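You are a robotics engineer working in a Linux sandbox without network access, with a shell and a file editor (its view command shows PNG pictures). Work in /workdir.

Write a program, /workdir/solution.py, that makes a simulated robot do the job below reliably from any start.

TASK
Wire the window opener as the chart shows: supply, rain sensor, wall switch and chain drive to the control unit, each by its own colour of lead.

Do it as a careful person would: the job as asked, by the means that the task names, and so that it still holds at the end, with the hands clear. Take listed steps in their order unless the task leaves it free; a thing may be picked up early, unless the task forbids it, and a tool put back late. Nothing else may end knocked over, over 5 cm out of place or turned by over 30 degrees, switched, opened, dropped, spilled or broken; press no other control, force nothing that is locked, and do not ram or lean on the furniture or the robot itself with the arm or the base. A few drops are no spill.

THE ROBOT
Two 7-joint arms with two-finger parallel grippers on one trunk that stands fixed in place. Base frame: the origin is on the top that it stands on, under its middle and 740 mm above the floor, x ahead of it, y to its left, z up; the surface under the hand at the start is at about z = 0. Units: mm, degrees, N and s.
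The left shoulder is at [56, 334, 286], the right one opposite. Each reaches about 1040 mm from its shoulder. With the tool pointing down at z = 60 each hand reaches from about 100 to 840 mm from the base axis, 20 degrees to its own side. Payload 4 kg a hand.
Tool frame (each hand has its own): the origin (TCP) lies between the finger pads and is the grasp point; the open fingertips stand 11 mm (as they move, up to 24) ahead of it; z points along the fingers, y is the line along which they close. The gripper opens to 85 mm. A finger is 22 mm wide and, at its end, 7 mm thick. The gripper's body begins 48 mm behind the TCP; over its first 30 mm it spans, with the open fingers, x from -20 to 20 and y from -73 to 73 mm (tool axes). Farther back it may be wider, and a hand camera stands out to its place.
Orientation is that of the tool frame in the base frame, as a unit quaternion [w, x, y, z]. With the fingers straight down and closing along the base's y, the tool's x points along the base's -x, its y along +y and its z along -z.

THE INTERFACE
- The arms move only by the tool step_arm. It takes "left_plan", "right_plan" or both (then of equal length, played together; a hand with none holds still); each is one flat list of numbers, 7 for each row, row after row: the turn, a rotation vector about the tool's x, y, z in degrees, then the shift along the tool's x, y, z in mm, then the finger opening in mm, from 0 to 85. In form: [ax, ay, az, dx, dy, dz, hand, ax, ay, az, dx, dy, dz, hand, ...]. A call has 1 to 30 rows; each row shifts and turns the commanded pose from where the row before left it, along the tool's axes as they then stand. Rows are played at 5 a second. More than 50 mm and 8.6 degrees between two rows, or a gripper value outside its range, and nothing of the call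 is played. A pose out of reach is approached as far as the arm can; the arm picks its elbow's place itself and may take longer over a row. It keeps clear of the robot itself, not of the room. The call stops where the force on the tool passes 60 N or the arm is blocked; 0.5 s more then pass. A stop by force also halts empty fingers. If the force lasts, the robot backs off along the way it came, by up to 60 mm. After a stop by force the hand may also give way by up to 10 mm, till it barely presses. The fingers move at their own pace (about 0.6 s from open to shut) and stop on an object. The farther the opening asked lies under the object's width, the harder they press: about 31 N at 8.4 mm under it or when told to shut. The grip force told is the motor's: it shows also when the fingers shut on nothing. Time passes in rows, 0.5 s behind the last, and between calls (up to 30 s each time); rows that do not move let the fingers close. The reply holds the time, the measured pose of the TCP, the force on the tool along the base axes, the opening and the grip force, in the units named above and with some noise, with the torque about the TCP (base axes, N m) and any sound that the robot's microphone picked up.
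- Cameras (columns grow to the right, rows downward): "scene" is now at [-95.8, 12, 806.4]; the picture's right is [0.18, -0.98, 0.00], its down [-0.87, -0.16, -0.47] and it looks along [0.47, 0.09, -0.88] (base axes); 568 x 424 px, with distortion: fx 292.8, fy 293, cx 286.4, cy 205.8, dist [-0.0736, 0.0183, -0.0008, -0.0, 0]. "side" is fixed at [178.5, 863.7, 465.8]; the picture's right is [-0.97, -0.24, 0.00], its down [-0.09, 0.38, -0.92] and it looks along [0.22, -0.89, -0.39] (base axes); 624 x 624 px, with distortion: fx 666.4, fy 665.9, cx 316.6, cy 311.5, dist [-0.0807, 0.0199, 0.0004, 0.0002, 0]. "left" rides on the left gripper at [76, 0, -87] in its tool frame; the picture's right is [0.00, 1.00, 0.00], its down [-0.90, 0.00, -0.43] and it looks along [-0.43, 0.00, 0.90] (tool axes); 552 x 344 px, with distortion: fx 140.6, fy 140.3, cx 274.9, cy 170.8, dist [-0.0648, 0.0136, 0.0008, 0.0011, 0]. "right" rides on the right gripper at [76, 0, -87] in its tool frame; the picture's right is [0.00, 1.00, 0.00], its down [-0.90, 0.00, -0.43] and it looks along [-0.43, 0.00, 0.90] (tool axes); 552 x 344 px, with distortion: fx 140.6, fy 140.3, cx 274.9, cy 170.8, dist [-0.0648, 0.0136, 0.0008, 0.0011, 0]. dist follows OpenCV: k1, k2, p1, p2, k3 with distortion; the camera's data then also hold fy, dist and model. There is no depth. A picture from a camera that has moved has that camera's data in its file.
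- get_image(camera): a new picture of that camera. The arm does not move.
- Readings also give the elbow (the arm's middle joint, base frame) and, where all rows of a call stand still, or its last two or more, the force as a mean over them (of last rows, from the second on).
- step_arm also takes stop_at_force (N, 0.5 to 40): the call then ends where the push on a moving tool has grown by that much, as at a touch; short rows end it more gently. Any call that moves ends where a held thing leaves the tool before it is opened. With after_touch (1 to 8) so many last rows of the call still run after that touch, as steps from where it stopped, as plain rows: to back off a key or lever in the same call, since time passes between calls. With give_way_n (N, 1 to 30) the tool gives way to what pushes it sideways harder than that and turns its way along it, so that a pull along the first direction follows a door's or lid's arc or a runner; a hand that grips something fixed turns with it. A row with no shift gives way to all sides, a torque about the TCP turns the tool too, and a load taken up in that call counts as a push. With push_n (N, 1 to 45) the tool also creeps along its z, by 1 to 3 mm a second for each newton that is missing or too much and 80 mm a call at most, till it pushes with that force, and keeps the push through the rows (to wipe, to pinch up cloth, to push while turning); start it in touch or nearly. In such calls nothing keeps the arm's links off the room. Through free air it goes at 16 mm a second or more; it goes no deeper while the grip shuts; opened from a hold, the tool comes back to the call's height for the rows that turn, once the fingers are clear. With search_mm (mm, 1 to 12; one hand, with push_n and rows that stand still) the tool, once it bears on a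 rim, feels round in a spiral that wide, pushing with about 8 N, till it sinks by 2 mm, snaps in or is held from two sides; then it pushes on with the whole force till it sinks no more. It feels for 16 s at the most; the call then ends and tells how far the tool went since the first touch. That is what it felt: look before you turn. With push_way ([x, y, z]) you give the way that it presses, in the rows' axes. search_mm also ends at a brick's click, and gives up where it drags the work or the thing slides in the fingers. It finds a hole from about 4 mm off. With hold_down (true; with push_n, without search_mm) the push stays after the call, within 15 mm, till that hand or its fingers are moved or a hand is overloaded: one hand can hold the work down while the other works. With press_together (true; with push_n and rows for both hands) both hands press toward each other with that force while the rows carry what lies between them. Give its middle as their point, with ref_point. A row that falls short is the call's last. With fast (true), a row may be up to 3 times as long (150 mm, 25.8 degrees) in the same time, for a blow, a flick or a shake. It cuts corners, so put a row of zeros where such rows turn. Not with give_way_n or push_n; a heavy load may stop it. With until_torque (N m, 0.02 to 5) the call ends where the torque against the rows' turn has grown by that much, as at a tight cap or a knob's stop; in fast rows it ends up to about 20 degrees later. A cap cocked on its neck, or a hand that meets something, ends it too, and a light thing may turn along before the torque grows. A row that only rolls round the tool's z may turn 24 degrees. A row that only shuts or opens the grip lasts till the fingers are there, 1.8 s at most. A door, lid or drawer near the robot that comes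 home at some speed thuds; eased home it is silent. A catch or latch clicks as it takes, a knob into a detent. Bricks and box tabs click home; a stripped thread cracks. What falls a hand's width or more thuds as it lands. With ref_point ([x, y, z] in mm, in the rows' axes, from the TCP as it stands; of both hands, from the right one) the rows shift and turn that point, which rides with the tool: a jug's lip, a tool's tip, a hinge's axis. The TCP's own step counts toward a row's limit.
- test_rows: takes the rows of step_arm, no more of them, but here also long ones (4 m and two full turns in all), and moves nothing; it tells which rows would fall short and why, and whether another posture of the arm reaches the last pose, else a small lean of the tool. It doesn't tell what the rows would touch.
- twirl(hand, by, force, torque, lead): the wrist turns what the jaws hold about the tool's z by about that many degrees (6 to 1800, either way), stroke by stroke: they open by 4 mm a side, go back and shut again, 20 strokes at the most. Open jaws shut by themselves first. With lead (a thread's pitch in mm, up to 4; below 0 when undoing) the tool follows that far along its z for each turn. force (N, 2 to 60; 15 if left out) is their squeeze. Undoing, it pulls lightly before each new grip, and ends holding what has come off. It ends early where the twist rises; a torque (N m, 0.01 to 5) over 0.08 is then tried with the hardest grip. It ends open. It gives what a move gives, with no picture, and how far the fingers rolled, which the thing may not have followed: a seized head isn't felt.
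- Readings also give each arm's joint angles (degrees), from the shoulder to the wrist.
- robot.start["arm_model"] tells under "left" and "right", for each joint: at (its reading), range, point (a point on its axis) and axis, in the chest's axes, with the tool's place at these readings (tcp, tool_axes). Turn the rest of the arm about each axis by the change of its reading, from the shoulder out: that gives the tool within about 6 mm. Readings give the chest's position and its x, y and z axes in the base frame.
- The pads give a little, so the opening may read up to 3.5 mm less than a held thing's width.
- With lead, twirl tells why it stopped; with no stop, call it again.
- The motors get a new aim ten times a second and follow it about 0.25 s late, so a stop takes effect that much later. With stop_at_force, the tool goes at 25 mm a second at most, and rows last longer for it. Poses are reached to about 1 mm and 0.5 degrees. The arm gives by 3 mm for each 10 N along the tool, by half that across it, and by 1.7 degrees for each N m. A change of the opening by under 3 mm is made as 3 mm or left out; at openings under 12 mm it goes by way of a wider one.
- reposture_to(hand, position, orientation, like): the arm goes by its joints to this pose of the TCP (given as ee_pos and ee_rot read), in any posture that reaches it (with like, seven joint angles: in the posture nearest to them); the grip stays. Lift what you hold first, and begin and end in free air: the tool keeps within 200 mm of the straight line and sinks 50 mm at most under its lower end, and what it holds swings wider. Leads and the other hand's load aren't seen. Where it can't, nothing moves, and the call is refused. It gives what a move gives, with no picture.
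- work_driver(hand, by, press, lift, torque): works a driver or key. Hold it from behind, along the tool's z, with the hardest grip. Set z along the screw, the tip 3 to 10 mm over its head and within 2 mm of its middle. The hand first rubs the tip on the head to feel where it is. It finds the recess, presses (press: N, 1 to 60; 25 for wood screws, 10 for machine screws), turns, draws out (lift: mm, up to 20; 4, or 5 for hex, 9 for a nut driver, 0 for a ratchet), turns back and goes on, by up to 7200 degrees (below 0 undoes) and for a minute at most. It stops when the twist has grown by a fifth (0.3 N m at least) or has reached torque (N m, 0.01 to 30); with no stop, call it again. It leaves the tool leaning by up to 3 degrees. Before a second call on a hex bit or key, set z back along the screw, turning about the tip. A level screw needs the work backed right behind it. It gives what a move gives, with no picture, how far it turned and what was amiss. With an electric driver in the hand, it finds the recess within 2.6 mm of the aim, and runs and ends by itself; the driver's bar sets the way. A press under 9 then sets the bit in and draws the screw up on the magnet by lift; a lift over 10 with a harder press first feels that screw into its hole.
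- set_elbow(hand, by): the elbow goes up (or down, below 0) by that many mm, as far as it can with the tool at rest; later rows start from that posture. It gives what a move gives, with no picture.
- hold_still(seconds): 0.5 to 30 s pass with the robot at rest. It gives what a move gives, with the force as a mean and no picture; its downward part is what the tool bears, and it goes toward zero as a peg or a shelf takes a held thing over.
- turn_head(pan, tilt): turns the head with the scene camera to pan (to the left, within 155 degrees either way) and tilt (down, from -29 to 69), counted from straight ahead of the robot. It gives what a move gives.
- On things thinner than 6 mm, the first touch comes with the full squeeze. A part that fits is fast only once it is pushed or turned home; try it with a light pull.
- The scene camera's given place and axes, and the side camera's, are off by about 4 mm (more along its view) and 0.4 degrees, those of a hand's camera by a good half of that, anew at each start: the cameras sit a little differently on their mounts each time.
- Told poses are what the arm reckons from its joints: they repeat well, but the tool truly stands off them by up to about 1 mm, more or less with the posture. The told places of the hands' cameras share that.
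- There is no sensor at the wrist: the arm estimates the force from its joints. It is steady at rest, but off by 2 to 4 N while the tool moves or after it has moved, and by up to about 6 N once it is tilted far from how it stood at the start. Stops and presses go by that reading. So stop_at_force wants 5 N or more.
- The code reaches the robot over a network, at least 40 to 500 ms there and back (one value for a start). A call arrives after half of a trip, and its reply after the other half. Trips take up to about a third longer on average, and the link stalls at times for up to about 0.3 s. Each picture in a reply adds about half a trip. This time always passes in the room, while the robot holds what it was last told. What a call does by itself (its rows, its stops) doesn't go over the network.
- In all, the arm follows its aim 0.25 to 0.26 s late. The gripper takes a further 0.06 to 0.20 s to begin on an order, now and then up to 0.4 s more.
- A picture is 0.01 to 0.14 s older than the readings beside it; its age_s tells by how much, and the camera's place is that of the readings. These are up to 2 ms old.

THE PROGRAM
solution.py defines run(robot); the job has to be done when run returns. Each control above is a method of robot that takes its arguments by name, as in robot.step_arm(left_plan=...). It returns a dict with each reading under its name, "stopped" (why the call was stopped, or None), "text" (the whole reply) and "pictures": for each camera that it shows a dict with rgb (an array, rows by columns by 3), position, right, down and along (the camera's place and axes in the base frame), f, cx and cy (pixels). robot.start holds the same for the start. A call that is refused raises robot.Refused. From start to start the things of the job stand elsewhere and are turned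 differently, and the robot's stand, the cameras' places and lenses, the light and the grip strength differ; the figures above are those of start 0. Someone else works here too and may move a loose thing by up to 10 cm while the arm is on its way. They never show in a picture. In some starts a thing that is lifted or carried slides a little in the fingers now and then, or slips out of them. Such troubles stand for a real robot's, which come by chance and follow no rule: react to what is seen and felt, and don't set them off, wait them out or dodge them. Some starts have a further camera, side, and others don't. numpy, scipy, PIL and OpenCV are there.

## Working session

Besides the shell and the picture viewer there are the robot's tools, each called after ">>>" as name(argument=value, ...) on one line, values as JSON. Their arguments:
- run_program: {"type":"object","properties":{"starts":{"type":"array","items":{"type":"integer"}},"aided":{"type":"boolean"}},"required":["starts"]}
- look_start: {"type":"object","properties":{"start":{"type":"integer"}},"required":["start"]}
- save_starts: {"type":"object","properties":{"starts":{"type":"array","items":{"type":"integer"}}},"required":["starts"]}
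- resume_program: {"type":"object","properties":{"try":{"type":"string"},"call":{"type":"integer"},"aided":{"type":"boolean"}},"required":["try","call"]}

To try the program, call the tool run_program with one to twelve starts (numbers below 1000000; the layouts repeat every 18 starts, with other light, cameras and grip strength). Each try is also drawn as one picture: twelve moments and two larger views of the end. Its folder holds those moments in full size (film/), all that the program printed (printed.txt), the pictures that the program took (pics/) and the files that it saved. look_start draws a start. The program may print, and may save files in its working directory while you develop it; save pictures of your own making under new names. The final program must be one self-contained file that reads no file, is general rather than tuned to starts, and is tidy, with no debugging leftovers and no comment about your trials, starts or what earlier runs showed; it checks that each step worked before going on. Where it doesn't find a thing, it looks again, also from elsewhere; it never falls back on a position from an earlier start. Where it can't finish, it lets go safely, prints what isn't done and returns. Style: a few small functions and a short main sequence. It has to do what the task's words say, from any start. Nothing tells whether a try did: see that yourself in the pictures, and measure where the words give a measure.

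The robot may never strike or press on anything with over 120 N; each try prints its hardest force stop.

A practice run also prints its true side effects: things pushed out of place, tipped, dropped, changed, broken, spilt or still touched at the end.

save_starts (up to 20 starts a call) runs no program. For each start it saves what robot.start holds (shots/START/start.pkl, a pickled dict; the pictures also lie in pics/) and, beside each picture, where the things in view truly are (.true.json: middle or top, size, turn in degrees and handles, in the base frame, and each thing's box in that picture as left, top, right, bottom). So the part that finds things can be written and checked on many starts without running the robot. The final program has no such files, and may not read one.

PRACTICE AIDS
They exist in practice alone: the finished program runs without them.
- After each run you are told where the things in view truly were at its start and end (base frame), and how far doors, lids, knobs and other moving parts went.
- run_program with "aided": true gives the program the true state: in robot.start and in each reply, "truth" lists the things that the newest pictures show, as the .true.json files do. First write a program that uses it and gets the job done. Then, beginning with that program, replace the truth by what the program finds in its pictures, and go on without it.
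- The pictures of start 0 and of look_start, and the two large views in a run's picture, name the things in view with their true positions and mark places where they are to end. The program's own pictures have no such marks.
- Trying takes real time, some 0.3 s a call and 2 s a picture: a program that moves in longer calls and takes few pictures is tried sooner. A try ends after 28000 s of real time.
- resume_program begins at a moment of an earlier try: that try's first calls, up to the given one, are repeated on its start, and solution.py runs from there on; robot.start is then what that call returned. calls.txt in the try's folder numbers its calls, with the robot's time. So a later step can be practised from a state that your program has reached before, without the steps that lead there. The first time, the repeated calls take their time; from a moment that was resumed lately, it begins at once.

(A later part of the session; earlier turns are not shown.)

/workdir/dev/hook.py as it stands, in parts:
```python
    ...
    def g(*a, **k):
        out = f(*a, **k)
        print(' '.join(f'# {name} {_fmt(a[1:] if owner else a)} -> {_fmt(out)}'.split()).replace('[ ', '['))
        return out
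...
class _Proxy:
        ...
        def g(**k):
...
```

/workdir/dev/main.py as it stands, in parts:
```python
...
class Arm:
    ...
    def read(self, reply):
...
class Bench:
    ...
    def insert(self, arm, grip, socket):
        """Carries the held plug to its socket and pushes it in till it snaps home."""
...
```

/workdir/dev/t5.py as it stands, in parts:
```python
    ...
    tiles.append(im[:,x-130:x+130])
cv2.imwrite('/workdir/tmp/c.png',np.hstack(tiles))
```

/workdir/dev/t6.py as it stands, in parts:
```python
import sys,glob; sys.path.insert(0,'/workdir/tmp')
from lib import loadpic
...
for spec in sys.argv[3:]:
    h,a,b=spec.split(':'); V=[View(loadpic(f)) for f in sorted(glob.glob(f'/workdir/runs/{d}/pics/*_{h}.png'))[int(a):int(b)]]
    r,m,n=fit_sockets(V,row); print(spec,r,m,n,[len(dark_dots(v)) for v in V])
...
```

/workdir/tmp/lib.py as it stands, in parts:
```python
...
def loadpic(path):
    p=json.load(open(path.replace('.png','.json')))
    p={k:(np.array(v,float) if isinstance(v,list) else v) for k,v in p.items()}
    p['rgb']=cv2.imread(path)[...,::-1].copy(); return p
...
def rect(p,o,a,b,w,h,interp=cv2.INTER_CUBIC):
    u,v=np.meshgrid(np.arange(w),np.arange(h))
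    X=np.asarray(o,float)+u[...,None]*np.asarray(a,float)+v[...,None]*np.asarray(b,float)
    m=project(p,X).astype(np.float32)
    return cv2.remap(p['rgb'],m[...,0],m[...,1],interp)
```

>>> run_program(starts=[8,5,3,14], aided=true)

```text
start 8: the program ran to its end; ended at 654 s after 351 calls; force stops 0; side effects: none; picture: runs/009_start8/film.png
truly, at the start (base frame, mm): red lead middle [238.0, 297.0, 3.0]; red plug middle [211.0, 167.0, 8.0], turned -95.0 degrees; red plug middle [259.0, 166.0, 8.0], turned -90.0 degrees; blue lead middle [321.0, 145.0, 3.0]; blue plug middle [283.0, 16.0, 8.0], turned -78.0 degrees; blue plug middle [331.0, 10.0, 8.0], turned 88.0 degrees; yellow lead middle [398.0, -298.0, 3.0]; yellow plug middle [363.0, -170.0, 8.0], turned -79.0 degrees; yellow plug middle [411.0, -162.0, 8.0], turned -42.0 degrees; black lead middle [232.0, -183.0, 3.0]; black plug middle [199.0, -55.0, 8.0], turned -106.0 degrees; black plug middle [247.0, -51.0, 8.0], turned -83.0 degrees
truly, at the end (base frame, mm): red lead middle [224.0, 284.0, 3.0]; red plug middle [228.0, 145.0, 8.0], turned 156.0 degrees; red plug middle [260.0, 167.0, 8.0], turned -80.0 degrees; blue lead middle [299.0, 124.0, 22.0]; blue plug middle [427.0, 39.0, 38.0], turned 126.0 degrees; blue plug middle [427.0, 185.0, 38.0], turned -166.0 degrees; yellow lead middle [310.0, -202.0, 9.0]; yellow plug middle [427.0, -150.0, 38.0], turned -69.0 degrees; yellow plug middle [423.0, -151.0, 8.0], turned -63.0 degrees; black lead middle [304.0, -157.0, 18.0]; black plug middle [425.0, -57.0, 38.0], turned -85.0 degrees; black plug middle [425.0, -255.0, 38.0], turned 50.0 degrees
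 () -> ({red:([-214.3 125.8 -96.5],[-183.2 150. -89.2]),blue:(),yellow:(),black:([-244.3 -72.7 88.8])},.,.)
# plan ((left,right),[-244.3 -72.7 88.8],MOTOR,.) -> (right,G(-4,0,r8,t12,o30,d23.3))
331 t614 step_ r n16 [193.5 -98.3 134.2 88.9 -0.1 11.7] F[0 0 1] g26.0
332 t615 step_ r n1 [193.9 -98.2 134.4 88.9 0. 11.8] F[0 0 1] g26.0
333 t0 get_i right
# inspect (right,G(-4,0,r8,t12,o30,d23.3),[-244.3 -72.7 88.8],black) -> ([-240.5 -71.5 88.2],.,.)
# plan ((right),[-240.5 -71.5 88.2],MOTOR,.) -> (right,G(-4,0,r8,t12,o30,d23.3))
334 t617 step_ r n2 [202.7 -64.8 119.7 88. 7.9 11.9] F[1 -1 1] g30.0
335 t617 step_ r n1 [203. -64.5 119.8 88.1 8.4 12.1] F[0 0 2] g30.0
336 t619 step_ r n5 [202.4 -65.6 53.7 88.1 7.8 12. ] F[0 0 0] g30.0
337 t620 step_ r n1 [202.5 -65.6 54.4 88.1 7.8 12. ] F[0 0 1] g30.0
338 t623 step_ r n13 [202.5 -64.5 30.3 88.6 7.8 11.9] F[0 0 3] g30.0 stop_at_force
339 t624 step_ r n2 [202.6 -64.4 30.4 88.6 7.8 11.9] F[0 0 3] g16.0 in[3.5 0.3 23.8]
340 t626 step_ r n7 [202.5 -64.4 85.9 88.6 7.8 11.9] F[0 0 -1] g16.0 in[3.4 0.4 24.3]
# pick (right,G(-4,0,r8,t12,o30,d23.3),[-240.5 -71.5 88.2]) -> G(-4,0,r8,t12,o30,d23.6)
341 t634 step_ r n15 [382.6 -56.5 85.1 0.1 -0.2 11.8] F[0 1 0] g15.5 in[3.5 0.4 24.3] stop_at_force
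342 t635 step_ r n3 [381.9 -57.4 61. -0.3 0.3 11.8] F[0 1 0] g15.5 in[3.2 0.7 24.2]
343 t636 step_ r n3 [402.1 -56.5 60.8 0.1 -0.4 12.4] F[1 1 1] g15.3 in[3.6 0.4 25.2]
344 t637 step_ r n1 [402.1 -56.4 61.3 0.1 -0.2 12.4] F[0 1 2] g15.3 in[2.7 0.5 24.5]
345 t642 step_ r n21 [416.6 -56.2 61.7 0.1 -0.2 11.9] F[-9 -1 7] g15.3 in[3.3 0.7 24.9] stop_at_force heard: snap
346 t643 step_ r n2 [416.5 -56.3 61.6 0.2 -0.3 12.2] F[-3 0 4] g15.3 in[3.3 0.6 24.9]
# insert (right,G(-4,0,r0,t12,o30,d23.6),MOTOR) -> None
347 t644 step_ r n2 [416.5 -56.3 61.6 0.2 -0.3 12.2] F[0 2 2] g26.0
348 t646 step_ r n4 [416.4 -56.5 134.3 0.2 -0. 12.2] F[1 2 2] g26.0
349 t650 step_ r n13 [411.9 -476.8 429.2 -22.3 -0.1 0.1] F[1 0 1] g26.0 j[30 17 76 75 -17 100 20]
350 t654 repos r n0 [411.9 -478.5 429.6 -22.3 -0.1 -0.3] F[1 0 2] g26.0 j[-22 10 1 73 0 97 1]
351 t0 get_i scene red[228, 145, 8] red[260, 167, 8] blu[427, 39, 38] blu[427, 185, 38] yel[427, -150, 38] yel[423, -151, 8] bla[425, -57, 38] bla[425, -255, 38]
# loose_plugs () -> ({red:([-214.3 125.8 -96.5],[-183.2 150. -89.2]),blue:(),yellow:(),black:()},.,.)
not done: the yellow lead is not plugged into SWITCH
not done: the red lead is not plugged into supply
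not done: the red lead is not plugged into POWER

start 5: the program ran to its end; ended at 545 s after 258 calls; force stops 0; side effects: none; picture: runs/009_start5/film.png
truly, at the start (base frame, mm): red lead middle [315.0, -225.0, 3.0]; red plug middle [434.0, -166.0, 8.0], turned 34.0 degrees; red plug middle [405.0, -127.0, 8.0], turned 39.0 degrees; blue lead middle [399.0, -5.0, 3.0]; blue plug middle [533.0, -28.0, 8.0], turned 18.0 degrees; blue plug middle [532.0, 20.0, 8.0], turned -9.0 degrees; yellow lead middle [769.0, 16.0, 3.0]; yellow plug middle [651.0, -48.0, 8.0], turned 18.0 degrees; yellow plug middle [635.0, -3.0, 8.0], turned 23.0 degrees; black lead middle [722.0, -117.0, 3.0]; black plug middle [602.0, -175.0, 8.0], turned -5.0 degrees; black plug middle [589.0, -129.0, 8.0], turned 19.0 degrees
truly, at the end (base frame, mm): red lead middle [353.0, -29.0, 16.0]; red plug middle [250.0, 75.0, 38.0], turned -128.0 degrees; red plug middle [463.0, 75.0, 37.0], turned -90.0 degrees; blue lead middle [391.0, -35.0, 18.0]; blue plug middle [511.0, 77.0, 38.0], turned -96.0 degrees; blue plug middle [365.0, 77.0, 38.0], turned -166.0 degrees; yellow lead middle [644.0, -49.0, 17.0]; yellow plug middle [559.0, 77.0, 38.0], turned 173.0 degrees; yellow plug middle [700.0, 77.0, 38.0], turned 2.0 degrees; black lead middle [706.0, -46.0, 20.0]; black plug middle [606.0, 74.0, 39.0], turned -133.0 degrees; black plug middle [805.0, 75.0, 38.0], turned -3.0 degrees
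. ] F[1 2 1] g25.9
236 t0 get_i right
# inspect (right,G(-4,180,r0,t-12,o30,d20.2),[-266.5 -72. 96.3],black) -> ([-263.5 -70.7 96.6],.,.)
# plan ((right),[-263.5 -70.7 96.6],MOTOR,.) -> (right,G(-4,180,r0,t-12,o30,d20.2))
237 t486 step_ r n1 [613.6 -172.7 119.4 6.6 -0. -12. ] F[0 0 0] g30.0
238 t487 step_ r n1 [613.6 -172.7 119.7 6.6 -0. -12. ] F[0 0 0] g30.0
239 t489 step_ r n5 [614. -172.6 50.6 7.2 -0. -12.2] F[0 1 0] g30.0
240 t490 step_ r n1 [613.9 -172.5 50.8 7.2 -0. -12.2] F[0 1 -1] g30.0
241 t493 step_ r n12 [614.2 -172.7 27.3 6.6 0. -12.2] F[0 0 0] g30.0 stop_at_force
242 t494 step_ r n2 [614.3 -172.7 27.4 6.6 0.5 -12. ] F[0 1 0] g14.9 in[-5.1 0.4 20.9]
243 t497 step_ r n7 [614.5 -171.9 83.1 6.5 0.2 -11.9] F[0 0 0] g14.9 in[-5.4 0.1 20.7]
# pick (right,G(-4,180,r0,t-12,o30,d20.2),[-263.5 -70.7 96.6]) -> G(-4,180,r0,t-12,o30,d20.3)
244 t506 step_ r n18 [606. 33.1 82.7 -89.9 -0.1 -11.8] F[1 0 1] g15.1 in[-5.7 -0. 21.3] stop_at_force
245 t507 step_ r n3 [607.3 32.4 57.7 -89.8 -0.1 -12.4] F[0 1 0] g15.1 in[-6.1 0.2 21.5]
246 t508 step_ r n3 [605.7 52.8 57.4 -89.8 0.2 -11.8] F[0 0 0] g15.1 in[-6. -0.3 21.1]
247 t509 step_ r n1 [606.1 52.7 58.2 -89.8 0.3 -11.8] F[1 0 0] g15.1 in[-6.1 0.2 20.9]
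248 t513 step_ r n20 [606.8 59.1 57.6 -89.9 0.1 -11.6] F[0 -1 0] g15.1 in[-5.8 -0.2 21.2] stop_at_force stopped in row 16 (right): force
249 t530 step_ r n5 [606.3 61. 59.2 -92. -2.8 -9. ] F[1 -2 -4] g15.1 in[-5.7 -0.4 21.4] push_n,search_mm,push_way the right tool went since the first touch: [-0.3, 2.0, 1.4]
250 t532 step_ r n5 [606.4 61.1 59.3 -92. -2.8 -8.8] F[-1 -8 -2] g15.1 in[-5.7 -0.3 21.4]
251 t533 step_ r n4 [606.4 61.3 59.5 -92.1 -3. -8.5] F[-4 -15 0] g15.1 in[-5.7 -0.3 20.6]
252 t535 step_ r n5 [606.5 61.4 59.7 -92.1 -3.2 -8.1] F[-5 -19 2] g15.1 in[-5.7 -0.3 20.7]
253 t536 step_ r n4 [606.7 64.9 59.3 -92.1 -3.2 -7.9] F[-6 -21 2] g15.1 in[-6.2 -0.1 21.4] heard: snap
254 t538 step_ r n4 [606.6 65.1 58.9 -92. -2.8 -8.8] F[0 -5 -4] g15.1 in[-5.7 -0.1 21. ]
# insert (right,G(-4,180,r0,t-12,o30,d20.3),MOTOR) -> None
255 t540 step_ r n2 [606.6 65.1 58.9 -92. -2.8 -8.9] F[0 0 -1] g25.9
256 t541 step_ r n4 [606.9 67.8 139.5 -91.8 -2.8 -9.6] F[0 1 0] g25.9
257 t545 step_ r n17 [411.4 -478.7 428.5 -21.9 0.4 0. ] F[0 2 0] g25.9 j[-38 10 -18 73 3 97 -2]
258 t0 get_i scene red[250, 75, 38] red[463, 75, 37] blu[511, 77, 38] blu[365, 77, 38] yel[559, 77, 38] yel[700, 77, 38] bla[606, 74, 39] bla[805, 75, 38]
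# loose_plugs () -> ({red:(),blue:(),yellow:(),black:()},.,.)

start 3: the program ran to its end; ended at 562 s after 250 calls; force stops 0; side effects: none; picture: runs/009_start3/film.png
truly, at the start (base frame, mm): red lead middle [232.0, 225.0, 3.0]; red plug middle [176.0, 105.0, 8.0], turned -108.0 degrees; red plug middle [222.0, 92.0, 8.0], turned -103.0 degrees; blue lead middle [342.0, 161.0, 3.0]; blue plug middle [308.0, 30.0, 8.0], turned -77.0 degrees; blue plug middle [356.0, 26.0, 8.0], turned -104.0 degrees; yellow lead middle [397.0, -265.0, 3.0]; yellow plug middle [344.0, -141.0, 8.0], turned -70.0 degrees; yellow plug middle [391.0, -130.0, 8.0], turned 58.0 degrees; black lead middle [316.0, -259.0, 4.0]; black plug middle [228.0, -171.0, 8.0], turned 1.0 degrees; black plug middle [236.0, -149.0, 8.0], turned 45.0 degrees
truly, at the end (base frame, mm): red lead middle [306.0, 195.0, 18.0]; red plug middle [425.0, 87.0, 38.0], turned -85.0 degrees; red plug middle [425.0, 300.0, 38.0], turned -92.0 degrees; blue lead middle [299.0, 122.0, 19.0]; blue plug middle [427.0, 39.0, 38.0], turned -156.0 degrees; blue plug middle [426.0, 185.0, 38.0], turned 150.0 degrees; yellow lead middle [300.0, -88.0, 15.0]; yellow plug middle [427.0, -9.0, 38.0], turned 30.0 degrees; yellow plug middle [427.0, -150.0, 38.0], turned -57.0 degrees; black lead middle [319.0, -155.0, 20.0]; black plug middle [424.0, -254.0, 38.0], turned -119.0 degrees; black plug middle [425.0, -57.0, 38.0], turned -83.0 degrees
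 2] g25.9
226 t511 step_ r n1 [224.9 -171.6 134.8 114.4 0.2 11.9] F[0 0 2] g25.9
227 t0 get_i right
# inspect (right,G(-4,0,r8,t12,o30,d23.3),[-229.2 -150.7 114.3],black) -> ([-227.2 -147.7 113.3],.,.)
# plan ((right),[-227.2 -147.7 113.3],MOTOR,.) -> (right,G(-8,0,r8,t12,o30,d23.3))
228 t513 step_ r n2 [220.2 -144.2 119.2 113.2 7.9 11.9] F[0 0 1] g30.0
229 t514 step_ r n1 [221.1 -144.2 119.1 113.2 7.9 12. ] F[0 0 2] g30.0
230 t515 step_ r n1 [220.5 -144.1 120.8 113.2 7.8 12.1] F[1 0 1] g30.0
231 t516 step_ r n1 [220.5 -144.2 120.8 113.3 7.9 12. ] F[1 0 1] g30.0
232 t518 step_ r n5 [220.1 -143.5 54.2 113.4 8.1 12.1] F[0 0 3] g30.0
233 t519 step_ r n1 [220.1 -143.5 54.3 113.2 8.1 12. ] F[0 0 3] g30.0
234 t523 step_ r n13 [220.6 -143.7 29.7 113.4 8.1 12.1] F[0 0 2] g30.0 stop_at_force
235 t524 step_ r n2 [220.6 -143.8 30.1 113.2 8.1 12. ] F[-2 1 4] g15.6 in[8.9 0.8 24.6]
236 t526 step_ r n7 [221.1 -143.8 85.3 113.2 7.9 12. ] F[0 -1 1] g15.6 in[9.1 0.3 24.9]
# pick (right,G(-8,0,r8,t12,o30,d23.3),[-227.2 -147.7 113.3]) -> G(-8,0,r8,t12,o30,d23.3)
237 t534 step_ r n17 [377. -56.5 85.2 0.3 -0. 12.1] F[-1 2 2] g15.6 in[9. 0.6 24.6] stop_at_force
238 t536 step_ r n3 [377.8 -57.5 60.7 -0.2 0.1 12.1] F[1 2 3] g15.6 in[8.4 0.5 24. ]
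239 t537 step_ r n3 [398.5 -57.6 60.1 -0.2 0. 12.1] F[0 0 2] g15.6 in[8.6 0.4 24.4]
240 t538 step_ r n1 [398.3 -57.5 60.2 -0.2 0. 12.1] F[0 0 2] g15.6 in[8.8 0.5 24.6]
241 t543 step_ r n21 [407.3 -56.7 60.5 0.1 0.1 11.5] F[-1 1 3] g15.6 in[8. 0.4 24.6] stop_at_force stopped in row 18 (right): force
242 t545 step_ r n5 [407.2 -56.9 60.4 0.5 0.1 11.6] F[-7 3 4] g15.6 in[8. 0.2 24.5]
243 t547 step_ r n5 [407.8 -56.9 60.6 0.5 -0. 11.1] F[-12 2 7] g15.1 in[8.6 0.2 24.7]
244 t548 step_ r n5 [411.8 -56.8 60.7 0.3 -0.1 11.1] F[-14 1 7] g15.1 in[8.6 0.2 24.8] heard: snap
245 t550 step_ r n3 [411.5 -56.9 60.3 0.4 0.1 11.7] F[-3 3 5] g15.1 in[8.7 0.2 24.6]
# insert (right,G(-8,0,r0,t12,o30,d23.3),MOTOR) -> None
246 t552 step_ r n2 [412.5 -58. 60.2 0.2 0.1 11.7] F[0 2 2] g25.9
247 t553 step_ r n4 [412.6 -58.2 135.1 0.2 0.1 11.7] F[-1 1 2] g25.9
248 t557 step_ r n13 [408.3 -476.4 430.7 -22.3 0.2 0.2] F[2 1 2] g25.9 j[28 14 69 76 -13 99 16]
249 t561 repos r n0 [412.5 -478. 430.3 -22.3 -0.1 0.2] F[-1 2 2] g25.9 j[-22 9 2 74 0 97 1]
250 t0 get_i scene red[425, 87, 38] red[425, 300, 38] blu[427, 39, 38] blu[426, 185, 38] yel[427, -9, 38] yel[427, -150, 38] bla[424, -254, 38] bla[425, -57, 38]
# loose_plugs () -> ({red:(),blue:(),yellow:(),black:()},.,.)

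start 14: the program ran to its end; ended at 674 s after 354 calls; force stops 0; side effects: none; picture: runs/009_start14/film.png
truly, at the start (base frame, mm): red lead middle [229.0, 299.0, 3.0]; red plug middle [233.0, 166.0, 8.0], turned -81.0 degrees; red plug middle [280.0, 177.0, 8.0], turned -76.0 degrees; blue lead middle [349.0, 306.0, 3.0]; blue plug middle [356.0, 171.0, 8.0], turned -59.0 degrees; blue plug middle [402.0, 182.0, 8.0], turned -86.0 degrees; yellow lead middle [359.0, -277.0, 3.0]; yellow plug middle [361.0, -142.0, 8.0], turned -101.0 degrees; yellow plug middle [408.0, -151.0, 8.0], turned -96.0 degrees; black lead middle [258.0, -156.0, 3.0]; black plug middle [225.0, -27.0, 8.0], turned -107.0 degrees; black plug middle [273.0, -24.0, 8.0], turned -83.0 degrees; tape roll middle [670.0, -520.0, 20.0], turned -90.0 degrees
truly, at the end (base frame, mm): red lead middle [306.0, 194.0, 17.0]; red plug middle [425.0, 87.0, 38.0], turned -121.0 degrees; red plug middle [424.0, 300.0, 37.0], turned 164.0 degrees; blue lead middle [290.0, 271.0, 4.0]; blue plug middle [356.0, 165.0, 8.0], turned -114.0 degrees; blue plug middle [327.0, 140.0, 8.0], turned -69.0 degrees; yellow lead middle [318.0, -103.0, 17.0]; yellow plug middle [427.0, -150.0, 38.0], turned 20.0 degrees; yellow plug middle [427.0, -9.0, 38.0], turned 64.0 degrees; black lead middle [304.0, -157.0, 18.0]; black plug middle [425.0, -57.0, 38.0], turned 130.0 degrees; black plug middle [425.0, -255.0, 38.0], turned 19.0 degrees
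right
# inspect (right,G(-4,0,r0,t12,o30,d20.2),[-212.7 -47.5 84.2],black) -> ([-214.2 -45.5 84.5],.,.)
# plan ((right),[-214.2 -45.5 84.5],MOTOR,.) -> (right,G(-4,0,r0,t12,o30,d20.2))
333 t630 step_ r n1 [224.7 -38.2 119.8 84.4 0.2 11.9] F[0 0 0] g29.9
334 t631 step_ r n1 [224.8 -38.2 119.9 84.4 0.1 11.9] F[0 0 0] g29.9
335 t633 step_ r n5 [225.6 -39.2 51.3 84.9 0.2 11.9] F[-1 0 -1] g29.9
336 t634 step_ r n1 [225.5 -39.3 51.2 84.9 0.1 11.9] F[-1 0 -1] g29.9
337 t637 step_ r n12 [224.7 -38.4 26.9 84.6 -0.1 12.4] F[0 0 -1] g29.9 stop_at_force
338 t638 step_ r n2 [224.8 -38.5 27. 84.4 -0.1 12.3] F[0 0 -1] g14.7 in[4.2 -0.7 20.4]
339 t640 step_ r n7 [224.1 -38.6 82.1 84.4 -0.1 12.3] F[0 0 -1] g14.7 in[3.4 0.1 20.3]
# pick (right,G(-4,0,r0,t12,o30,d20.2),[-214.2 -45.5 84.5]) -> G(-4,0,r0,t12,o30,d20.0)
340 t647 step_ r n14 [382.7 -57. 82.7 -0. 0. 12. ] F[-1 0 -1] g15.2 in[3. 0. 20.8] stop_at_force
341 t649 step_ r n3 [382.6 -57. 57.3 -0. 0. 12. ] F[-1 0 -2] g15.2 in[3.2 0. 20.4]
342 t650 step_ r n3 [403.4 -56.6 57.3 -0. 0. 11.9] F[-1 1 -2] g15.2 in[3.4 -0.6 20.5]
343 t651 step_ r n1 [403.4 -56.7 57.4 -0. 0. 12. ] F[-1 1 -2] g15.2 in[3.4 -0.7 20.6]
344 t655 step_ r n20 [411.4 -57.2 57.7 0.1 -0.2 11.8] F[-3 2 -2] g14.7 in[3.4 -0.3 20.8] stop_at_force stopped in row 16 (right): force
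345 t657 step_ r n5 [411.6 -57.2 58. 0.1 -0.2 11.4] F[-9 1 1] g14.7 in[3.3 -0.3 21.1]
346 t658 step_ r n5 [412. -57.4 58. 0.2 -0.4 11. ] F[-15 1 3] g14.7 in[3.2 -0.5 20. ]
347 t660 step_ r n5 [413. -57.1 58.2 0.2 -0.5 10.8] F[-20 0 6] g14.7 in[3.3 -0.2 20.2]
348 t662 step_ r n5 [417.5 -57.1 58.2 0.1 -0.4 10.7] F[-21 0 4] g15.2 in[3.6 -0.2 21.2] heard: snap
349 t663 step_ r n4 [417.2 -57.2 57.8 0.1 -0.2 11.7] F[-5 2 -2] g15.2 in[3.6 -0.3 21. ]
# insert (right,G(-4,0,r0,t12,o30,d20.0),MOTOR) -> None
350 t665 step_ r n2 [418. -57. 57.4 0.1 -0.2 12.2] F[-3 2 -2] g26.0
351 t666 step_ r n4 [417.9 -57.8 135.4 0.1 -0.1 12.2] F[-1 2 -1] g26.0
352 t670 step_ r n13 [411.3 -478.2 428.9 -22.1 0.2 -0.5] F[-1 1 -2] g26.0 j[22 14 62 75 -12 99 15]
353 t673 repos r n0 [410.8 -477.6 430.2 -21.8 0.1 -0.2] F[-2 -1 -2] g26.0 j[-22 10 2 73 0 97 2]
354 t0 get_i scene red[425, 87, 38] red[424, 300, 37] blu[356, 165, 8] blu[327, 140, 8] yel[427, -150, 38] yel[427, -9, 38] bla[425, -57, 38] bla[425, -255, 38]
# loose_plugs () -> ({red:(),blue:([-111.2 124.2 -68.5],[-83. 149. -47.]),yellow:(),black:()},.,.)
not done: the blue lead is not plugged into rain sensor
not done: the blue lead is not plugged into RAIN
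```

```bash
cd /workdir; for s in 8 14; do echo == $s; grep -E '^# (find_row|fit_s|inspect|pick|free|insert)|^[a-zA-Z]' runs/009_start$s/printed.txt | sed 's/G(\([^)]*\),o[0-9]*,d[0-9.]*)/G(\1)/g; s/,\.//g' | cut -c1-150 | head -48; done
```

```text
== 8
# find_row (.) -> [450. 25. 0.]
# find_row (.) -> [450. 24.5 0.2]
# fit_sockets ((.),[450. 24.5 0.2]) -> ([439.4 15.1 0. ],[-1.9 0.4 1.6 0.2 -0.3 -0.3],14)
# fit_sockets ((.),[450. 24.5 0.2]) -> ([440. 15.4 0. ],[-2.5 0.1 -0.5 -0. -0.2 -0.2],14)
# inspect (left,G(-4,0,r0,t12),[-111. -4.8 -97.2],blue) -> ([-107.8 -2.3 -95.5])
# pick (left,G(-4,0,r0,t12),[-107.8 -2.3 -95.5]) -> G(-4,0,r0,t12)
# insert (left,G(-4,0,r0,t12),rain sensor) -> None
# inspect (left,G(-4,0,r0,t12),[-154. 47.5 -89.2],blue) -> ([-151. 50.2 -88.3])
# pick (left,G(-4,0,r0,t12),[-151. 50.2 -88.3]) -> G(-4,0,r0,t12)
# insert (left,G(-4,0,r0,t12),RAIN) -> None
# inspect (right,G(-4,0,r-24,t32),[-29.2 -179.5 104.3],yellow) -> ([-28.5 -178. 101.5])
wall switch: the plug was missed
# inspect (right,G(-4,0,r-24,t32),[-28. -173.8 103.5],yellow) -> ([-25. -170.8 104.4])
wall switch: the plug was missed
# inspect (right,G(-4,0,r-24,t-12),[-25. -176.8 103.6],yellow) -> ([-19. -174.3 99.3])
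wall switch: the plug was missed
# inspect (left,G(-4,180,r32,t-12),[-23. -173.7 101.3],yellow) -> ([-14.2 -173.7 96.2])
wall switch: the plug was missed
# inspect (right,G(-4,0,r0,t12),[-77.8 -188.2 99.8],yellow) -> ([-76. -187.5 99.3])
# pick (right,G(-4,0,r0,t12),[-76. -187.5 99.3]) -> G(-4,0,r0,t12)
# insert (right,G(-4,0,r0,t12),wall switch) -> None
# inspect (right,G(-4,180,r0,t-12),[-186.5 149. -80.9],red) -> ([-183. 151. -81.5])
supply: the fingers came down on something
# inspect (right,G(-4,0,r0,t12),[-184.3 149.2 -76.5],red) -> ([-182.5 151.2 -81.5])
supply: the fingers came down on something
# inspect (right,G(-4,180,r0,t-12),[-185. 149.2 -77.9],red) -> ([-183.2 151.5 -82.2])
supply: the fingers came down on something
# inspect (right,G(-4,180,r0,t-12),[-185.7 145.8 -86.2],red) -> ([-183.2 152. -83. ])
supply: the fingers came down on something
# inspect (right,G(-4,180,r0,t-12),[-183.2 150.8 -82.4],red) -> ([-179.8 151.5 -83.8])
supply: the fingers came down on something
# inspect (right,G(-4,180,r0,t-12),[-184. 149. -83.3],red) -> ([-181.5 151.5 -86. ])
POWER: the fingers came down on something
# inspect (right,G(-4,180,r0,t-12),[-184.3 148.8 -84. ],red) -> ([-181.8 150.8 -84.5])
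POWER: the fingers came down on something
# inspect (right,G(-4,180,r0,t-12),[-184.3 148.8 -84. ],red) -> ([-181.8 150.8 -83.8])
POWER: the fingers came down on something
# inspect (right,G(-4,180,r0,t-12),[-183.5 150. -85.4],red) -> ([-180.7 150.7 -85.2])
POWER: the fingers came down on something
# inspect (right,G(-4,0,r0,t12),[-183.3 145.8 1.3],red) -> ([-180.5 152.5 -85.3])
POWER: the fingers came down on something
# inspect (right,G(-4,0,r0,t12),[-195.8 -68. 93.1],black) -> ([-192.8 -66.7 92.5])
# pick (right,G(-4,0,r0,t12),[-192.8 -66.7 92.5]) -> G(-4,0,r0,t12)
# insert (right,G(-4,0,r0,t12),chain drive) -> None
# inspect (right,G(-4,0,r8,t12),[-244.3 -72.7 88.8],black) -> ([-240.5 -71.5 88.2])
# pick (right,G(-4,0,r8,t12),[-240.5 -71.5 88.2]) -> G(-4,0,r8,t12)
# insert (right,G(-4,0,r0,t12),MOTOR) -> None
not done: the yellow lead is not plugged into SWITCH
== 14
# find_row (.) -> [441. 23. -0.5]
# find_row (.) -> [442. 21.5 -0.5]
# fit_sockets ((.),[442. 21.5 -0.5]) -> ([439.5 15.3 0.1],[-0.7 1.3 -3. -0.1 -0.2 -0.3],17)
# fit_sockets ((.),[442. 21.5 -0.5]) -> ([439.9 14.9 0. ],[-1.4 1.4 -2.8 0.1 0.1 -0.2],17)
# inspect (right,G(-8,0,r8,t22),[-36. 166.2 -74.3],blue) -> ([-36.5 167.5 -77.7])
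# pick (right,G(-4,0,r16,t12),[-36.5 167.5 -77.7]) -> G(-4,0,r16,t12)
# free_spot (right,G(-4,0,r16,t12),[-36.5 167.5 -77.7],rain sensor) -> [323.3 149.2 33.4 -46.6 0. 12. ]
# inspect (left,G(-4,0,r0,t12),[-82.3 148.2 -45.5],blue) -> ([-84.3 151.5 -49.6])
rain sensor: the fingers came down on something
# inspect (left,G(-4,0,r0,t12),[-82.5 148. -46.2],blue) -> ([-84.5 151.5 -50.3])
rain sensor: the fingers came down on something
# inspect (left,G(-4,0,r0,t12),[-82.2 148.2 -46.2],blue) -> ([-84.7 151.5 -50.4])
rain sensor: the fingers came down on something
# inspect (left,G(-4,0,r0,t12),[-82.5 148.5 -46.3],blue) -> ([-84.8 151.5 -49.6])
rain sensor: the fingers came down on something
# inspect (left,G(-4,0,r0,t12),[-82.7 148.5 -46.3],blue) -> ([-84. 151. -49.6])
RAIN: the fingers came down on something
# inspect (left,G(-4,0,r0,t12),[-83.2 149. -46.3],blue) -> ([-84.5 151.2 -50.3])
RAIN: the fingers came down on something
# inspect (left,G(-4,0,r0,t12),[-83.2 149. -46.3],blue) -> ([-84.5 151.4 -50.3])
RAIN: the fingers came down on something
# inspect (left,G(-4,0,r0,t12),[-83.2 149. -46.3],blue) -> ([-84.7 151.7 -50.4])
RAIN: the fingers came down on something
# inspect (left,G(-4,0,r0,t12),[-82.5 148.7 -46.3],blue) -> ([-84.8 151.5 -49.6])
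RAIN: the fingers came down on something
# inspect (right,G(-4,0,r-24,t0),[-30.5 -165.7 82. ],yellow) -> ([-31. -167.5 77.8])
# pick (right,G(-16,0,r-16,t12),[-31. -167.5 77.8]) -> G(-16,0,r-16,t12)
# free_spot (right,G(-16,0,r-16,t12),[-31. -167.5 77.8],wall switch) -> [325.4 -133.4 32.3 77.8 0. 12. ]
# inspect (right,G(-4,0,r0,t12),[-78.2 -155.3 64.3],yellow) -> ([-79.7 -155.5 62.3])
# pick (right,G(-4,0,r0,t12),[-79.7 -155.5 62.3]) -> G(-4,0,r0,t12)
# insert (right,G(-4,0,r0,t12),wall switch) -> None
# inspect (right,G(-4,0,r0,t12),[-105.5 -72.5 89.5],yellow) -> ([-107.8 -72.3 85.3])
# pick (right,G(-4,0,r0,t12),[-107.8 -72.3 85.3]) -> G(-4,0,r0,t12)
# insert (right,G(-4,0,r0,t12),SWITCH) -> None
# inspect (right,G(-4,0,r0,t12),[-157.5 157.2 -75.7],red) -> ([-158.8 161.2 -77. ])
# pick (right,G(-4,0,r0,t12),[-158.8 161.2 -77. ]) -> G(-4,0,r0,t12)
# insert (right,G(-4,0,r0,t12),supply) -> None
# inspect (right,G(-4,180,r0,t-12),[-204.5 146.8 -75.7],red) -> ([-206. 151.3 -77.7])
# pick (right,G(-4,180,r0,t-12),[-206. 151.3 -77.7]) -> G(-4,180,r0,t-12)
# insert (right,G(-4,180,r0,t-12),POWER) -> None
# inspect (right,G(-4,0,r0,t12),[-164.7 -41.5 96. ],black) -> ([-166.5 -39.5 94. ])
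# pick (right,G(-4,0,r0,t12),[-166.5 -39.5 94. ]) -> G(-4,0,r0,t12)
# insert (right,G(-4,0,r0,t12),chain drive) -> None
# inspect (right,G(-4,0,r0,t12),[-212.7 -47.5 84.2],black) -> ([-214.2 -45.5 84.5])
# pick (right,G(-4,0,r0,t12),[-214.2 -45.5 84.5]) -> G(-4,0,r0,t12)
# insert (right,G(-4,0,r0,t12),MOTOR) -> None
not done: the blue lead is not plugged into rain sensor
not done: the blue lead is not plugged into RAIN
```

```bash
cd /workdir; f=runs/009_start8/printed.txt; n=$(grep -n 'wall switch: the plug was missed' $f | head -1 | cut -d: -f1); sed -n "$((n-15)),$((n-5))p" $f | cut -c1-170; echo; n=$(grep -n 'supply: the fingers came' $f | head -1 | cut -d: -f1); sed -n "$((n-16)),$((n))p" $f | cut -c1-170; echo; f=runs/009_start14/printed.txt; n=$(grep -n 'sensor: the fingers came' $f | head -1 | cut -d: -f1); sed -n "$((n-30)),$((n))p" $f | cut -c1-170; head -5 runs/009_start8/calls.txt
```

```text
102 t187 step_ r n1 [423.3 -215.2 134.5 104.2 0.2 32.1] F[1 1 2] g30.0
103 t0 get_i right
# inspect (right,G(-4,0,r-24,t32,o30,d34.7),[-29.2 -179.5 104.3],yellow) -> ([-28.5 -178. 101.5],.,.)
# plan ((right),[-28.5 -178. 101.5],wall switch,.) -> (right,G(-4,0,r-24,t32,o30,d34.7))
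104 t190 step_ r n4 [404. -186.8 119.9 101.8 -23.9 31.9] F[0 0 2] g30.0
105 t190 step_ r n1 [404.4 -187.1 119.7 101.7 -23.8 32. ] F[0 0 2] g30.0
106 t192 step_ r n5 [404.1 -186.2 58.4 101.8 -24.3 32. ] F[1 1 2] g30.0
107 t192 step_ r n1 [404.3 -186.4 58.7 101.8 -24.2 31.9] F[1 1 2] g30.0
108 t196 step_ r n13 [404.6 -187.6 34.5 101.2 -24.3 31.9] F[-1 0 2] g30.0 stop_at_force
109 t197 step_ r n2 [404.5 -187.6 34.7 101.2 -24.3 31.9] F[0 0 2] g0.0 in[7.7 2.9 40.9]
110 t199 step_ r n7 [404.6 -187.2 89.9 101.3 -24.2 31.8] F[0 1 2] g0.0 in[-19. -19.8 83.4]

183 t0 get_i scene red[224, 150, 8] red[257, 166, 8] blu[427, 39, 38] blu[427, 185, 38] yel[427, -150, 38] yel[422, -152, 8] bla[199, -55, 8] bla[247, -51, 8]
# loose_plugs () -> ({red:([-217. 132. -83.2],[-186.5 149. -80.9]),blue:(),yellow:(),black:([-244. -72. 96.1],[-195.8 -68. 93.1])},.,.)
# plan ((left,right),[-186.5 149. -80.9],supply,.) -> (right,G(-4,180,r0,t-12,o30,d20.2))
184 t339 step_ r n18 [255.3 143.4 133.3 99.2 -0.1 -12.1] F[0 -1 0] g26.0
185 t340 step_ r n1 [256.2 142.5 132.7 99.2 -0.1 -12.1] F[0 -1 0] g26.0
186 t0 get_i right
# inspect (right,G(-4,180,r0,t-12,o30,d20.2),[-186.5 149. -80.9],red) -> ([-183. 151. -81.5],.,.)
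# plan ((right),[-183. 151. -81.5],supply,.) -> (right,G(-8,180,r0,t-12,o30,d20.2))
187 t342 step_ r n1 [255.1 178.4 120.1 98.6 -0.1 -11.9] F[1 1 1] g30.0
188 t342 step_ r n1 [255.1 178.5 120.3 98.6 -0.1 -11.9] F[1 1 1] g30.0
189 t344 step_ r n5 [254.7 178. 51.5 98.6 0. -12.1] F[0 1 0] g30.0
190 t345 step_ r n1 [254.8 178.1 51.9 98.6 0. -12.1] F[0 1 0] g30.0
191 t348 step_ r n13 [255.8 179.7 38.9 98.5 -0.1 -12.1] F[-1 1 3] g29.5 stop_at_force stopped in row 12 (right): force
192 t349 step_ r n1 [255.2 178. 39.6 98.5 -0.1 -12.1] F[0 2 2] g30.0
193 t350 step_ r n5 [255.3 178.1 134.9 98.6 0. -12. ] F[0 2 0] g30.0
194 t355 step_ r n19 [408.3 -478.1 430.3 -22.3 0.1 -0. ] F[1 -1 3] g30.0 j[-20 9 4 74 -1 97 2]
supply: the fingers came down on something

57 t112 step_ r n3 [394.5 189.9 120.5 -77.7 16.1 12. ] F[0 -1 0] g29.7
58 t113 step_ r n1 [394.2 190.3 119.9 -77.5 16.1 12.2] F[0 0 0] g29.7
59 t115 step_ r n5 [394.7 189.8 55.5 -77.7 16.1 11.7] F[-2 1 -1] g29.7
60 t116 step_ r n1 [394.3 189.9 56.5 -77.7 16.1 11.7] F[-2 1 -1] g29.7
61 t119 step_ r n13 [394.3 190.7 32.4 -77.7 16.1 11.7] F[-1 0 -1] g29.7 stop_at_force
62 t121 step_ r n2 [394.1 190.8 32.4 -77.6 15.9 12.3] F[-1 0 -1] g16.3 in[4.7 1.1 26.7]
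63 t123 step_ r n7 [394.4 191.1 87.9 -77.6 16. 12.2] F[-1 2 -1] g16.3 in[4.9 1.6 27.1]
# pick (right,G(-4,0,r16,t12,o30,d26.4),[-36.5 167.5 -77.7]) -> G(-4,0,r16,t12,o30,d26.5)
# free_spot (right,G(-4,0,r16,t12,o30,d26.5),[-36.5 167.5 -77.7],rain sensor,.) -> [323.3 149.2 33.4 -46.6 0. 12. ]
64 t127 step_ r n8 [323.2 148.9 63.4 -46.8 -0.1 11.7] F[-1 -1 0] g16.3 in[4.4 1.1 26.8] stop_at_force
65 t130 step_ r n10 [323.5 148.7 35.2 -46.4 0.2 12. ] F[-2 0 -2] g16.3 in[3.9 1.4 26.6] stop_at_force
66 t131 step_ r n2 [323.4 148.9 35.1 -46.4 0.2 12. ] F[-2 0 -2] g26.0
67 t133 step_ r n5 [323.8 149. 135.2 -46.4 0.2 12. ] F[-1 0 -2] g26.0
68 t138 step_ r n18 [409.4 -476.1 431.5 -22.1 -0.4 -0. ] F[-1 0 0] g26.0 j[-24 9 -2 74 1 97 0]
69 t0 get_i scene red[233, 166, 8] red[280, 177, 8] blu[356, 165, 8] blu[330, 141, 8] yel[361, -142, 8] yel[408, -151, 8] bla[225, -27, 8] bla[273, -24, 8]
# loose_plugs () -> ({red:([-204.5 147. -75.7],[-157.8 157.5 -76.5]),blue:([-108.5 125.7 -64. ],[-82.3 148.2 -45.5]),yellow:([-30.8 -165.7 82. ],[-76.7 -157.8 78.9]),blac
# plan ((left,right),[-82.3 148.2 -45.5],rain sensor,.) -> (left,G(-4,0,r0,t12,o30,d20.2))
70 t142 step_ l n11 [331.4 192.6 134.3 -45.3 0.2 12.2] F[1 1 -1] g29.9
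71 t144 step_ l n1 [330.3 191.4 134.1 -45.4 0.2 12.3] F[1 1 -2] g29.9
72 t0 get_i left
# inspect (left,G(-4,0,r0,t12,o30,d20.2),[-82.3 148.2 -45.5],blue) -> ([-84.3 151.5 -49.6],.,.)
# plan ((left),[-84.3 151.5 -49.6],rain sensor,.) -> (left,G(-4,0,r0,t12,o30,d20.2))
73 t146 step_ l n1 [350.5 173.4 119.5 -49.6 -0.2 11.9] F[0 1 -1] g29.9
74 t147 step_ l n1 [350.4 173.3 119.9 -49.5 -0.2 12. ] F[0 1 -1] g29.9
75 t149 step_ l n5 [348.5 173. 51. -49.6 0.1 11.8] F[0 0 0] g29.9
76 t150 step_ l n1 [349. 173. 51.2 -49.6 0.1 11.8] F[0 0 0] g29.9
77 t153 step_ l n12 [350.3 172.9 33.7 -49.6 -0. 11.8] F[2 1 1] g29.9 stop_at_force stopped in row 12 (left): force
78 t154 step_ l n1 [350.1 172.9 35.6 -49.6 0.1 11.8] F[2 1 0] g29.9
79 t156 step_ l n5 [349.4 173.5 135.4 -49.5 -0. 12.3] F[1 0 -2] g29.9
80 t158 step_ l n11 [412.5 477. 430.4 21.9 0.1 0.1] F[0 1 -1] g29.9 j[-23 9 0 74 0 97 1]
rain sensor: the fingers came down on something
1 1.7 s step_arm
2 4.8 s step_arm
3 15.0 s reposture_to
4 16.3 s step_arm
5 19.6 s step_arm
```

```bash
cd /workdir/dev; cat > hv.py <<'E'
"""hv.py run:n:x,y ... : the n-th picture taken (by log order), rectified about x,y"""
import sys,glob,re,os; sys.path.insert(0,'/workdir/tmp')
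from lib import *
tiles=[]
for spec in sys.argv[1:]:
    d,n,c=spec.split(':'); c=np.array([float(x) for x in c.split(',')]+[7.5])
    d=glob.glob(f'/workdir/runs/{d}')[0]
    log=open(d+'/log.txt' if os.path.exists(d+'/log.txt') else d+'/printed.txt').read().split('\n')
    calls=[int(l.split()[0]) for l in log if re.match(r'\d+ t0 get_i',l)]
    fs=[f for f in sorted(glob.glob(d+'/pics/*.png')) if not os.path.basename(f).startswith('000')]
    f=fs[calls.index(int(n))]; print(f,len(fs),len(calls))
    tiles.append(rect(loadpic(f),c+[80,80,0],[0,-.4,0],[-.4,0,0],400,400))
while len(tiles)%4 and len(tiles)>4: tiles.append(tiles[0]*0)
cv2.imwrite('/workdir/tmp/c.png',np.vstack([np.hstack(tiles[k:k+4]) for k in range(0,len(tiles),4)])[...,::-1])
E
python3 hv.py 009_start14:72:345,160 009_start8:186:245,165 009_start8:103:411,-162 009_start8:183:411,-162
```

```text
/workdir/runs/009_start14/pics/091_left.png 48 48
/workdir/runs/009_start8/pics/216_right.png 52 52
/workdir/runs/009_start8/pics/124_right.png 52 52
/workdir/runs/009_start8/pics/213_scene.png 52 52
```

View /workdir/tmp/c.png

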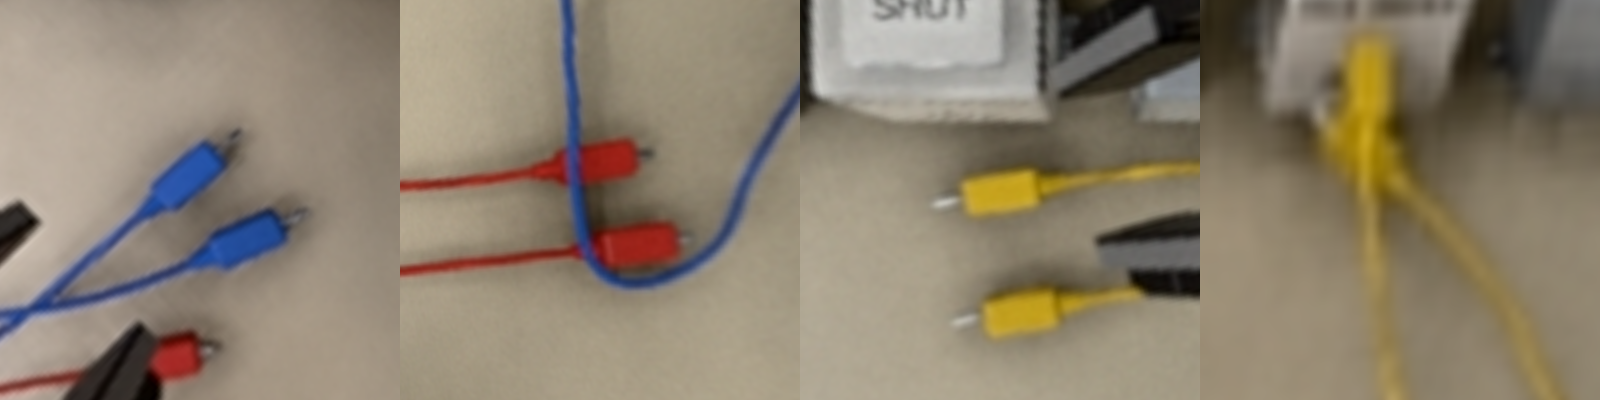

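```bash
cd /workdir/dev; cat > sm.py <<'E'
import sys,re,glob,os
import numpy as np
def arr(s): return np.array([float(x) for x in s.split()])
for pat in sys.argv[1:]:
  for d in sorted(glob.glob('/workdir/runs/'+pat)):
    print('==',os.path.basename(d))
    L=open(d+'/log.txt' if os.path.exists(d+'/log.txt') else d+'/printed.txt').read().split('\n')
    cur=None
    def flush():
        global cur
        if cur:
            ins=cur['in']; s=f"{cur['n']:>4} {cur['plan']}"
            if ins:
                A=np.array([i for i,g in ins if g>2]).reshape(-1,3)
                if len(A): s+=f" in{A[0].round().astype(int)} mv{np.abs(A-A[0]).max():.0f}"
                s+=f" g{ins[0][1]:.1f}/{ins[-1][1]:.1f} F{cur['F']}"
            print(s,' '.join(cur['ev']))
        cur=None
    n=0
    for l in L:
        m=re.match(r'(\d+) t',l)
        if m: n=m[1]
        if l.startswith('# loose'): flush(); cur={'n':n,'plan':'','in':[],'ev':[],'F':0}
        elif l.startswith('# fit_s'): print('   ',l.split('->')[1])
        if not cur: continue
        if l.startswith('# plan'):
            m=re.search(r'(\[[^\]]*\]),([a-zA-Z ]+),.*-> \((\w)\w+,(?:\[[^\]]*\],)?G\(([^)]*),d',l)
            if m: cur['plan']=f"{m[2][:6]:6} {m[3]} {arr(m[1][1:-1]).round().astype(int)} {m[4]}"
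        elif l.startswith('# free'): cur['ev'].append('lay')
        elif l.startswith('# held'): cur['ev'].append('held'+l.split('->')[1])
        elif l and not l.startswith('#') and not re.match(r'\d+ t',l): cur['ev'].append('<'+l[:150]+'>')
        m=re.search(r' g([\d.]+)(?: in\[([^\]]*)\])?',l)
        if m and float(m[1])<20:
            cur['in'].append((arr(m[2]) if m[2] else np.zeros(3),float(m[1])))
            cur['F']=max(cur['F'],int(np.linalg.norm(arr(re.search(r'F\[([^\]]*)\]',l)[1]))))
        if 'search_mm' in l: cur['ev'].append('search')
        if 'heard' in l: cur['ev'].append(re.search(r'heard: (\w+)',l)[1])
        if 'stopped' in l and 'force' not in l.split('stopped')[1] and 'search_mm' not in l: cur['ev'].append('!'+l.split('stopped')[1][:70])
    flush()
E
python3 sm.py '009_start5' '009_start3' 009_start14 | grep -v 'came down'
```

```text
== 009_start5
     ([534.6 89.9 90.1],[0.6 -0.5 -1.5 -0.1 0. -0.3],15)
  27 rain s r [-70   4 -89] -4,0,r8,t12,o30 in[ 6  0 25] mv1 g15.1/15.1 F4 snap
  47 RAIN   r [-124   48  -55] -4,0,r0,t12,o30 in[ 5 -1 21] mv2 g14.9/14.9 F20 snap
  73 wall s r [ -91 -103  108] -4,180,r0,t0,o30 in[-8  0 18] mv1 g14.9/14.9 F2 lay
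  91 wall s r [-108  -64   99] -4,180,r0,t-12,o30 in[-7  0 21] mv1 g14.9/15.1 F17 snap
 117 SWITCH r [-150  -99   91] -4,180,r8,t-12,o30 in[-7  0 24] mv1 g15.7/15.1 F16 snap
 141 supply r [-216  130  -53] -4,0,r0,t12,o30 in[ 4  0 22] mv6 g15.1/15.7 F9 ! in row 14 (right): the held thing left the tool lay <supply: the lead is caught>
 159 supply r [-254  101  -64] -4,0,r0,t12,o30 in[ 3 -1 21] mv1 g14.9/14.9 F17 snap
 182 POWER  r [-111  197  -72] -4,0,r0,t12,o30 in[ 7 -1 21] mv2 g15.7/15.1 F22 search snap
 207 chain  r [-218  -55  104] -4,180,r0,t-12,o30 in[-5  0 20] mv1 g15.1/15.1 F24 search snap
 233 MOTOR  r [-264  -71   97] -4,180,r0,t-12,o30 in[-5  0 21] mv1 g14.9/15.1 F21 search snap
 258  
== 009_start3
     ([439.3 16.8 0.1],[0. 1.3 1.6 0.2 -0.1 -0.1],16)
     ([439.9 14.4 -0. ],[2.5 4. 1. -0. -0. -0. ],15)
  53 rain s l [-84  12 -96] -4,0,r0,t12,o30 in[ 7  0 20] mv2 g14.9/15.1 F17 snap
  77 RAIN   l [-130   63  -84] -4,0,r0,t12,o30 in[ 6  0 22] mv2 g15.1/14.9 F18 snap
 102 wall s r [ -48 -146  103] -4,0,r-8,t0,o30 in[ 6  0 20] mv1 g14.9/15.1 F14 snap
 127 SWITCH r [ -98 -149  102] -4,0,r0,t12,o30 in[ 6  0 22] mv1 g14.9/15.1 F14 snap
 151 supply l [-217   77 -102] -4,0,r-8,t12,o30 in[ 4 -1 24] mv2 g15.6/15.1 F21 snap
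 179 POWER  r [-264   90  -95] -4,180,r0,t-12,o30 in[-4  0 21] mv1 g14.9/15.1 F18 snap
 203 chain  l [-222 -184  114] -8,180,r0,t-12,o24 in[-9  0 22] mv2 g14.9/14.9 F3 search snap
 224 MOTOR  r [-227 -148  113] -8,0,r8,t12,o30 in[ 9  1 25] mv1 g15.6/15.1 F15 snap
 250  
== 009_start14
     ([439.5 15.3 0.1],[-0.7 1.3 -3. -0.1 -0.2 -0.3],17)
     ([439.9 14.9 0. ],[-1.4 1.4 -2.8 0.1 0.1 -0.2],17)
  53 rain s r [-36 168 -78] -4,0,r16,t12,o30 in[ 5  1 27] mv1 g16.3/16.3 F2 lay
 185 wall s r [ -31 -168   78] -16,0,r-16,t12,o24 in[17 -1 28] mv1 g16.1/16.1 F3 lay
 201 wall s r [ -80 -156   62] -4,0,r0,t12,o30 in[ 7  0 21] mv1 g15.2/15.2 F21 snap
 227 SWITCH r [-108  -72   85] -4,0,r0,t12,o30 in[ 7  0 21] mv2 g14.7/15.2 F23 snap
 255 supply r [-159  161  -77] -4,0,r0,t12,o30 in[ 4  0 21] mv1 g14.7/15.2 F24 snap
 280 POWER  r [-206  151  -78] -4,180,r0,t-12,o30 in[-4 -1 21] mv1 g15.2/15.2 F25 snap
 305 chain  r [-166  -40   94] -4,0,r0,t12,o30 in[ 5  0 21] mv1 g14.7/14.7 F21 snap
 329 MOTOR  r [-214  -46   84] -4,0,r0,t12,o30 in[ 4 -1 20] mv1 g14.7/15.2 F21 snap
 354  <not done: the blue lead is not plugged into rain sensor> <not done: the blue lead is not plugged into RAIN>
```

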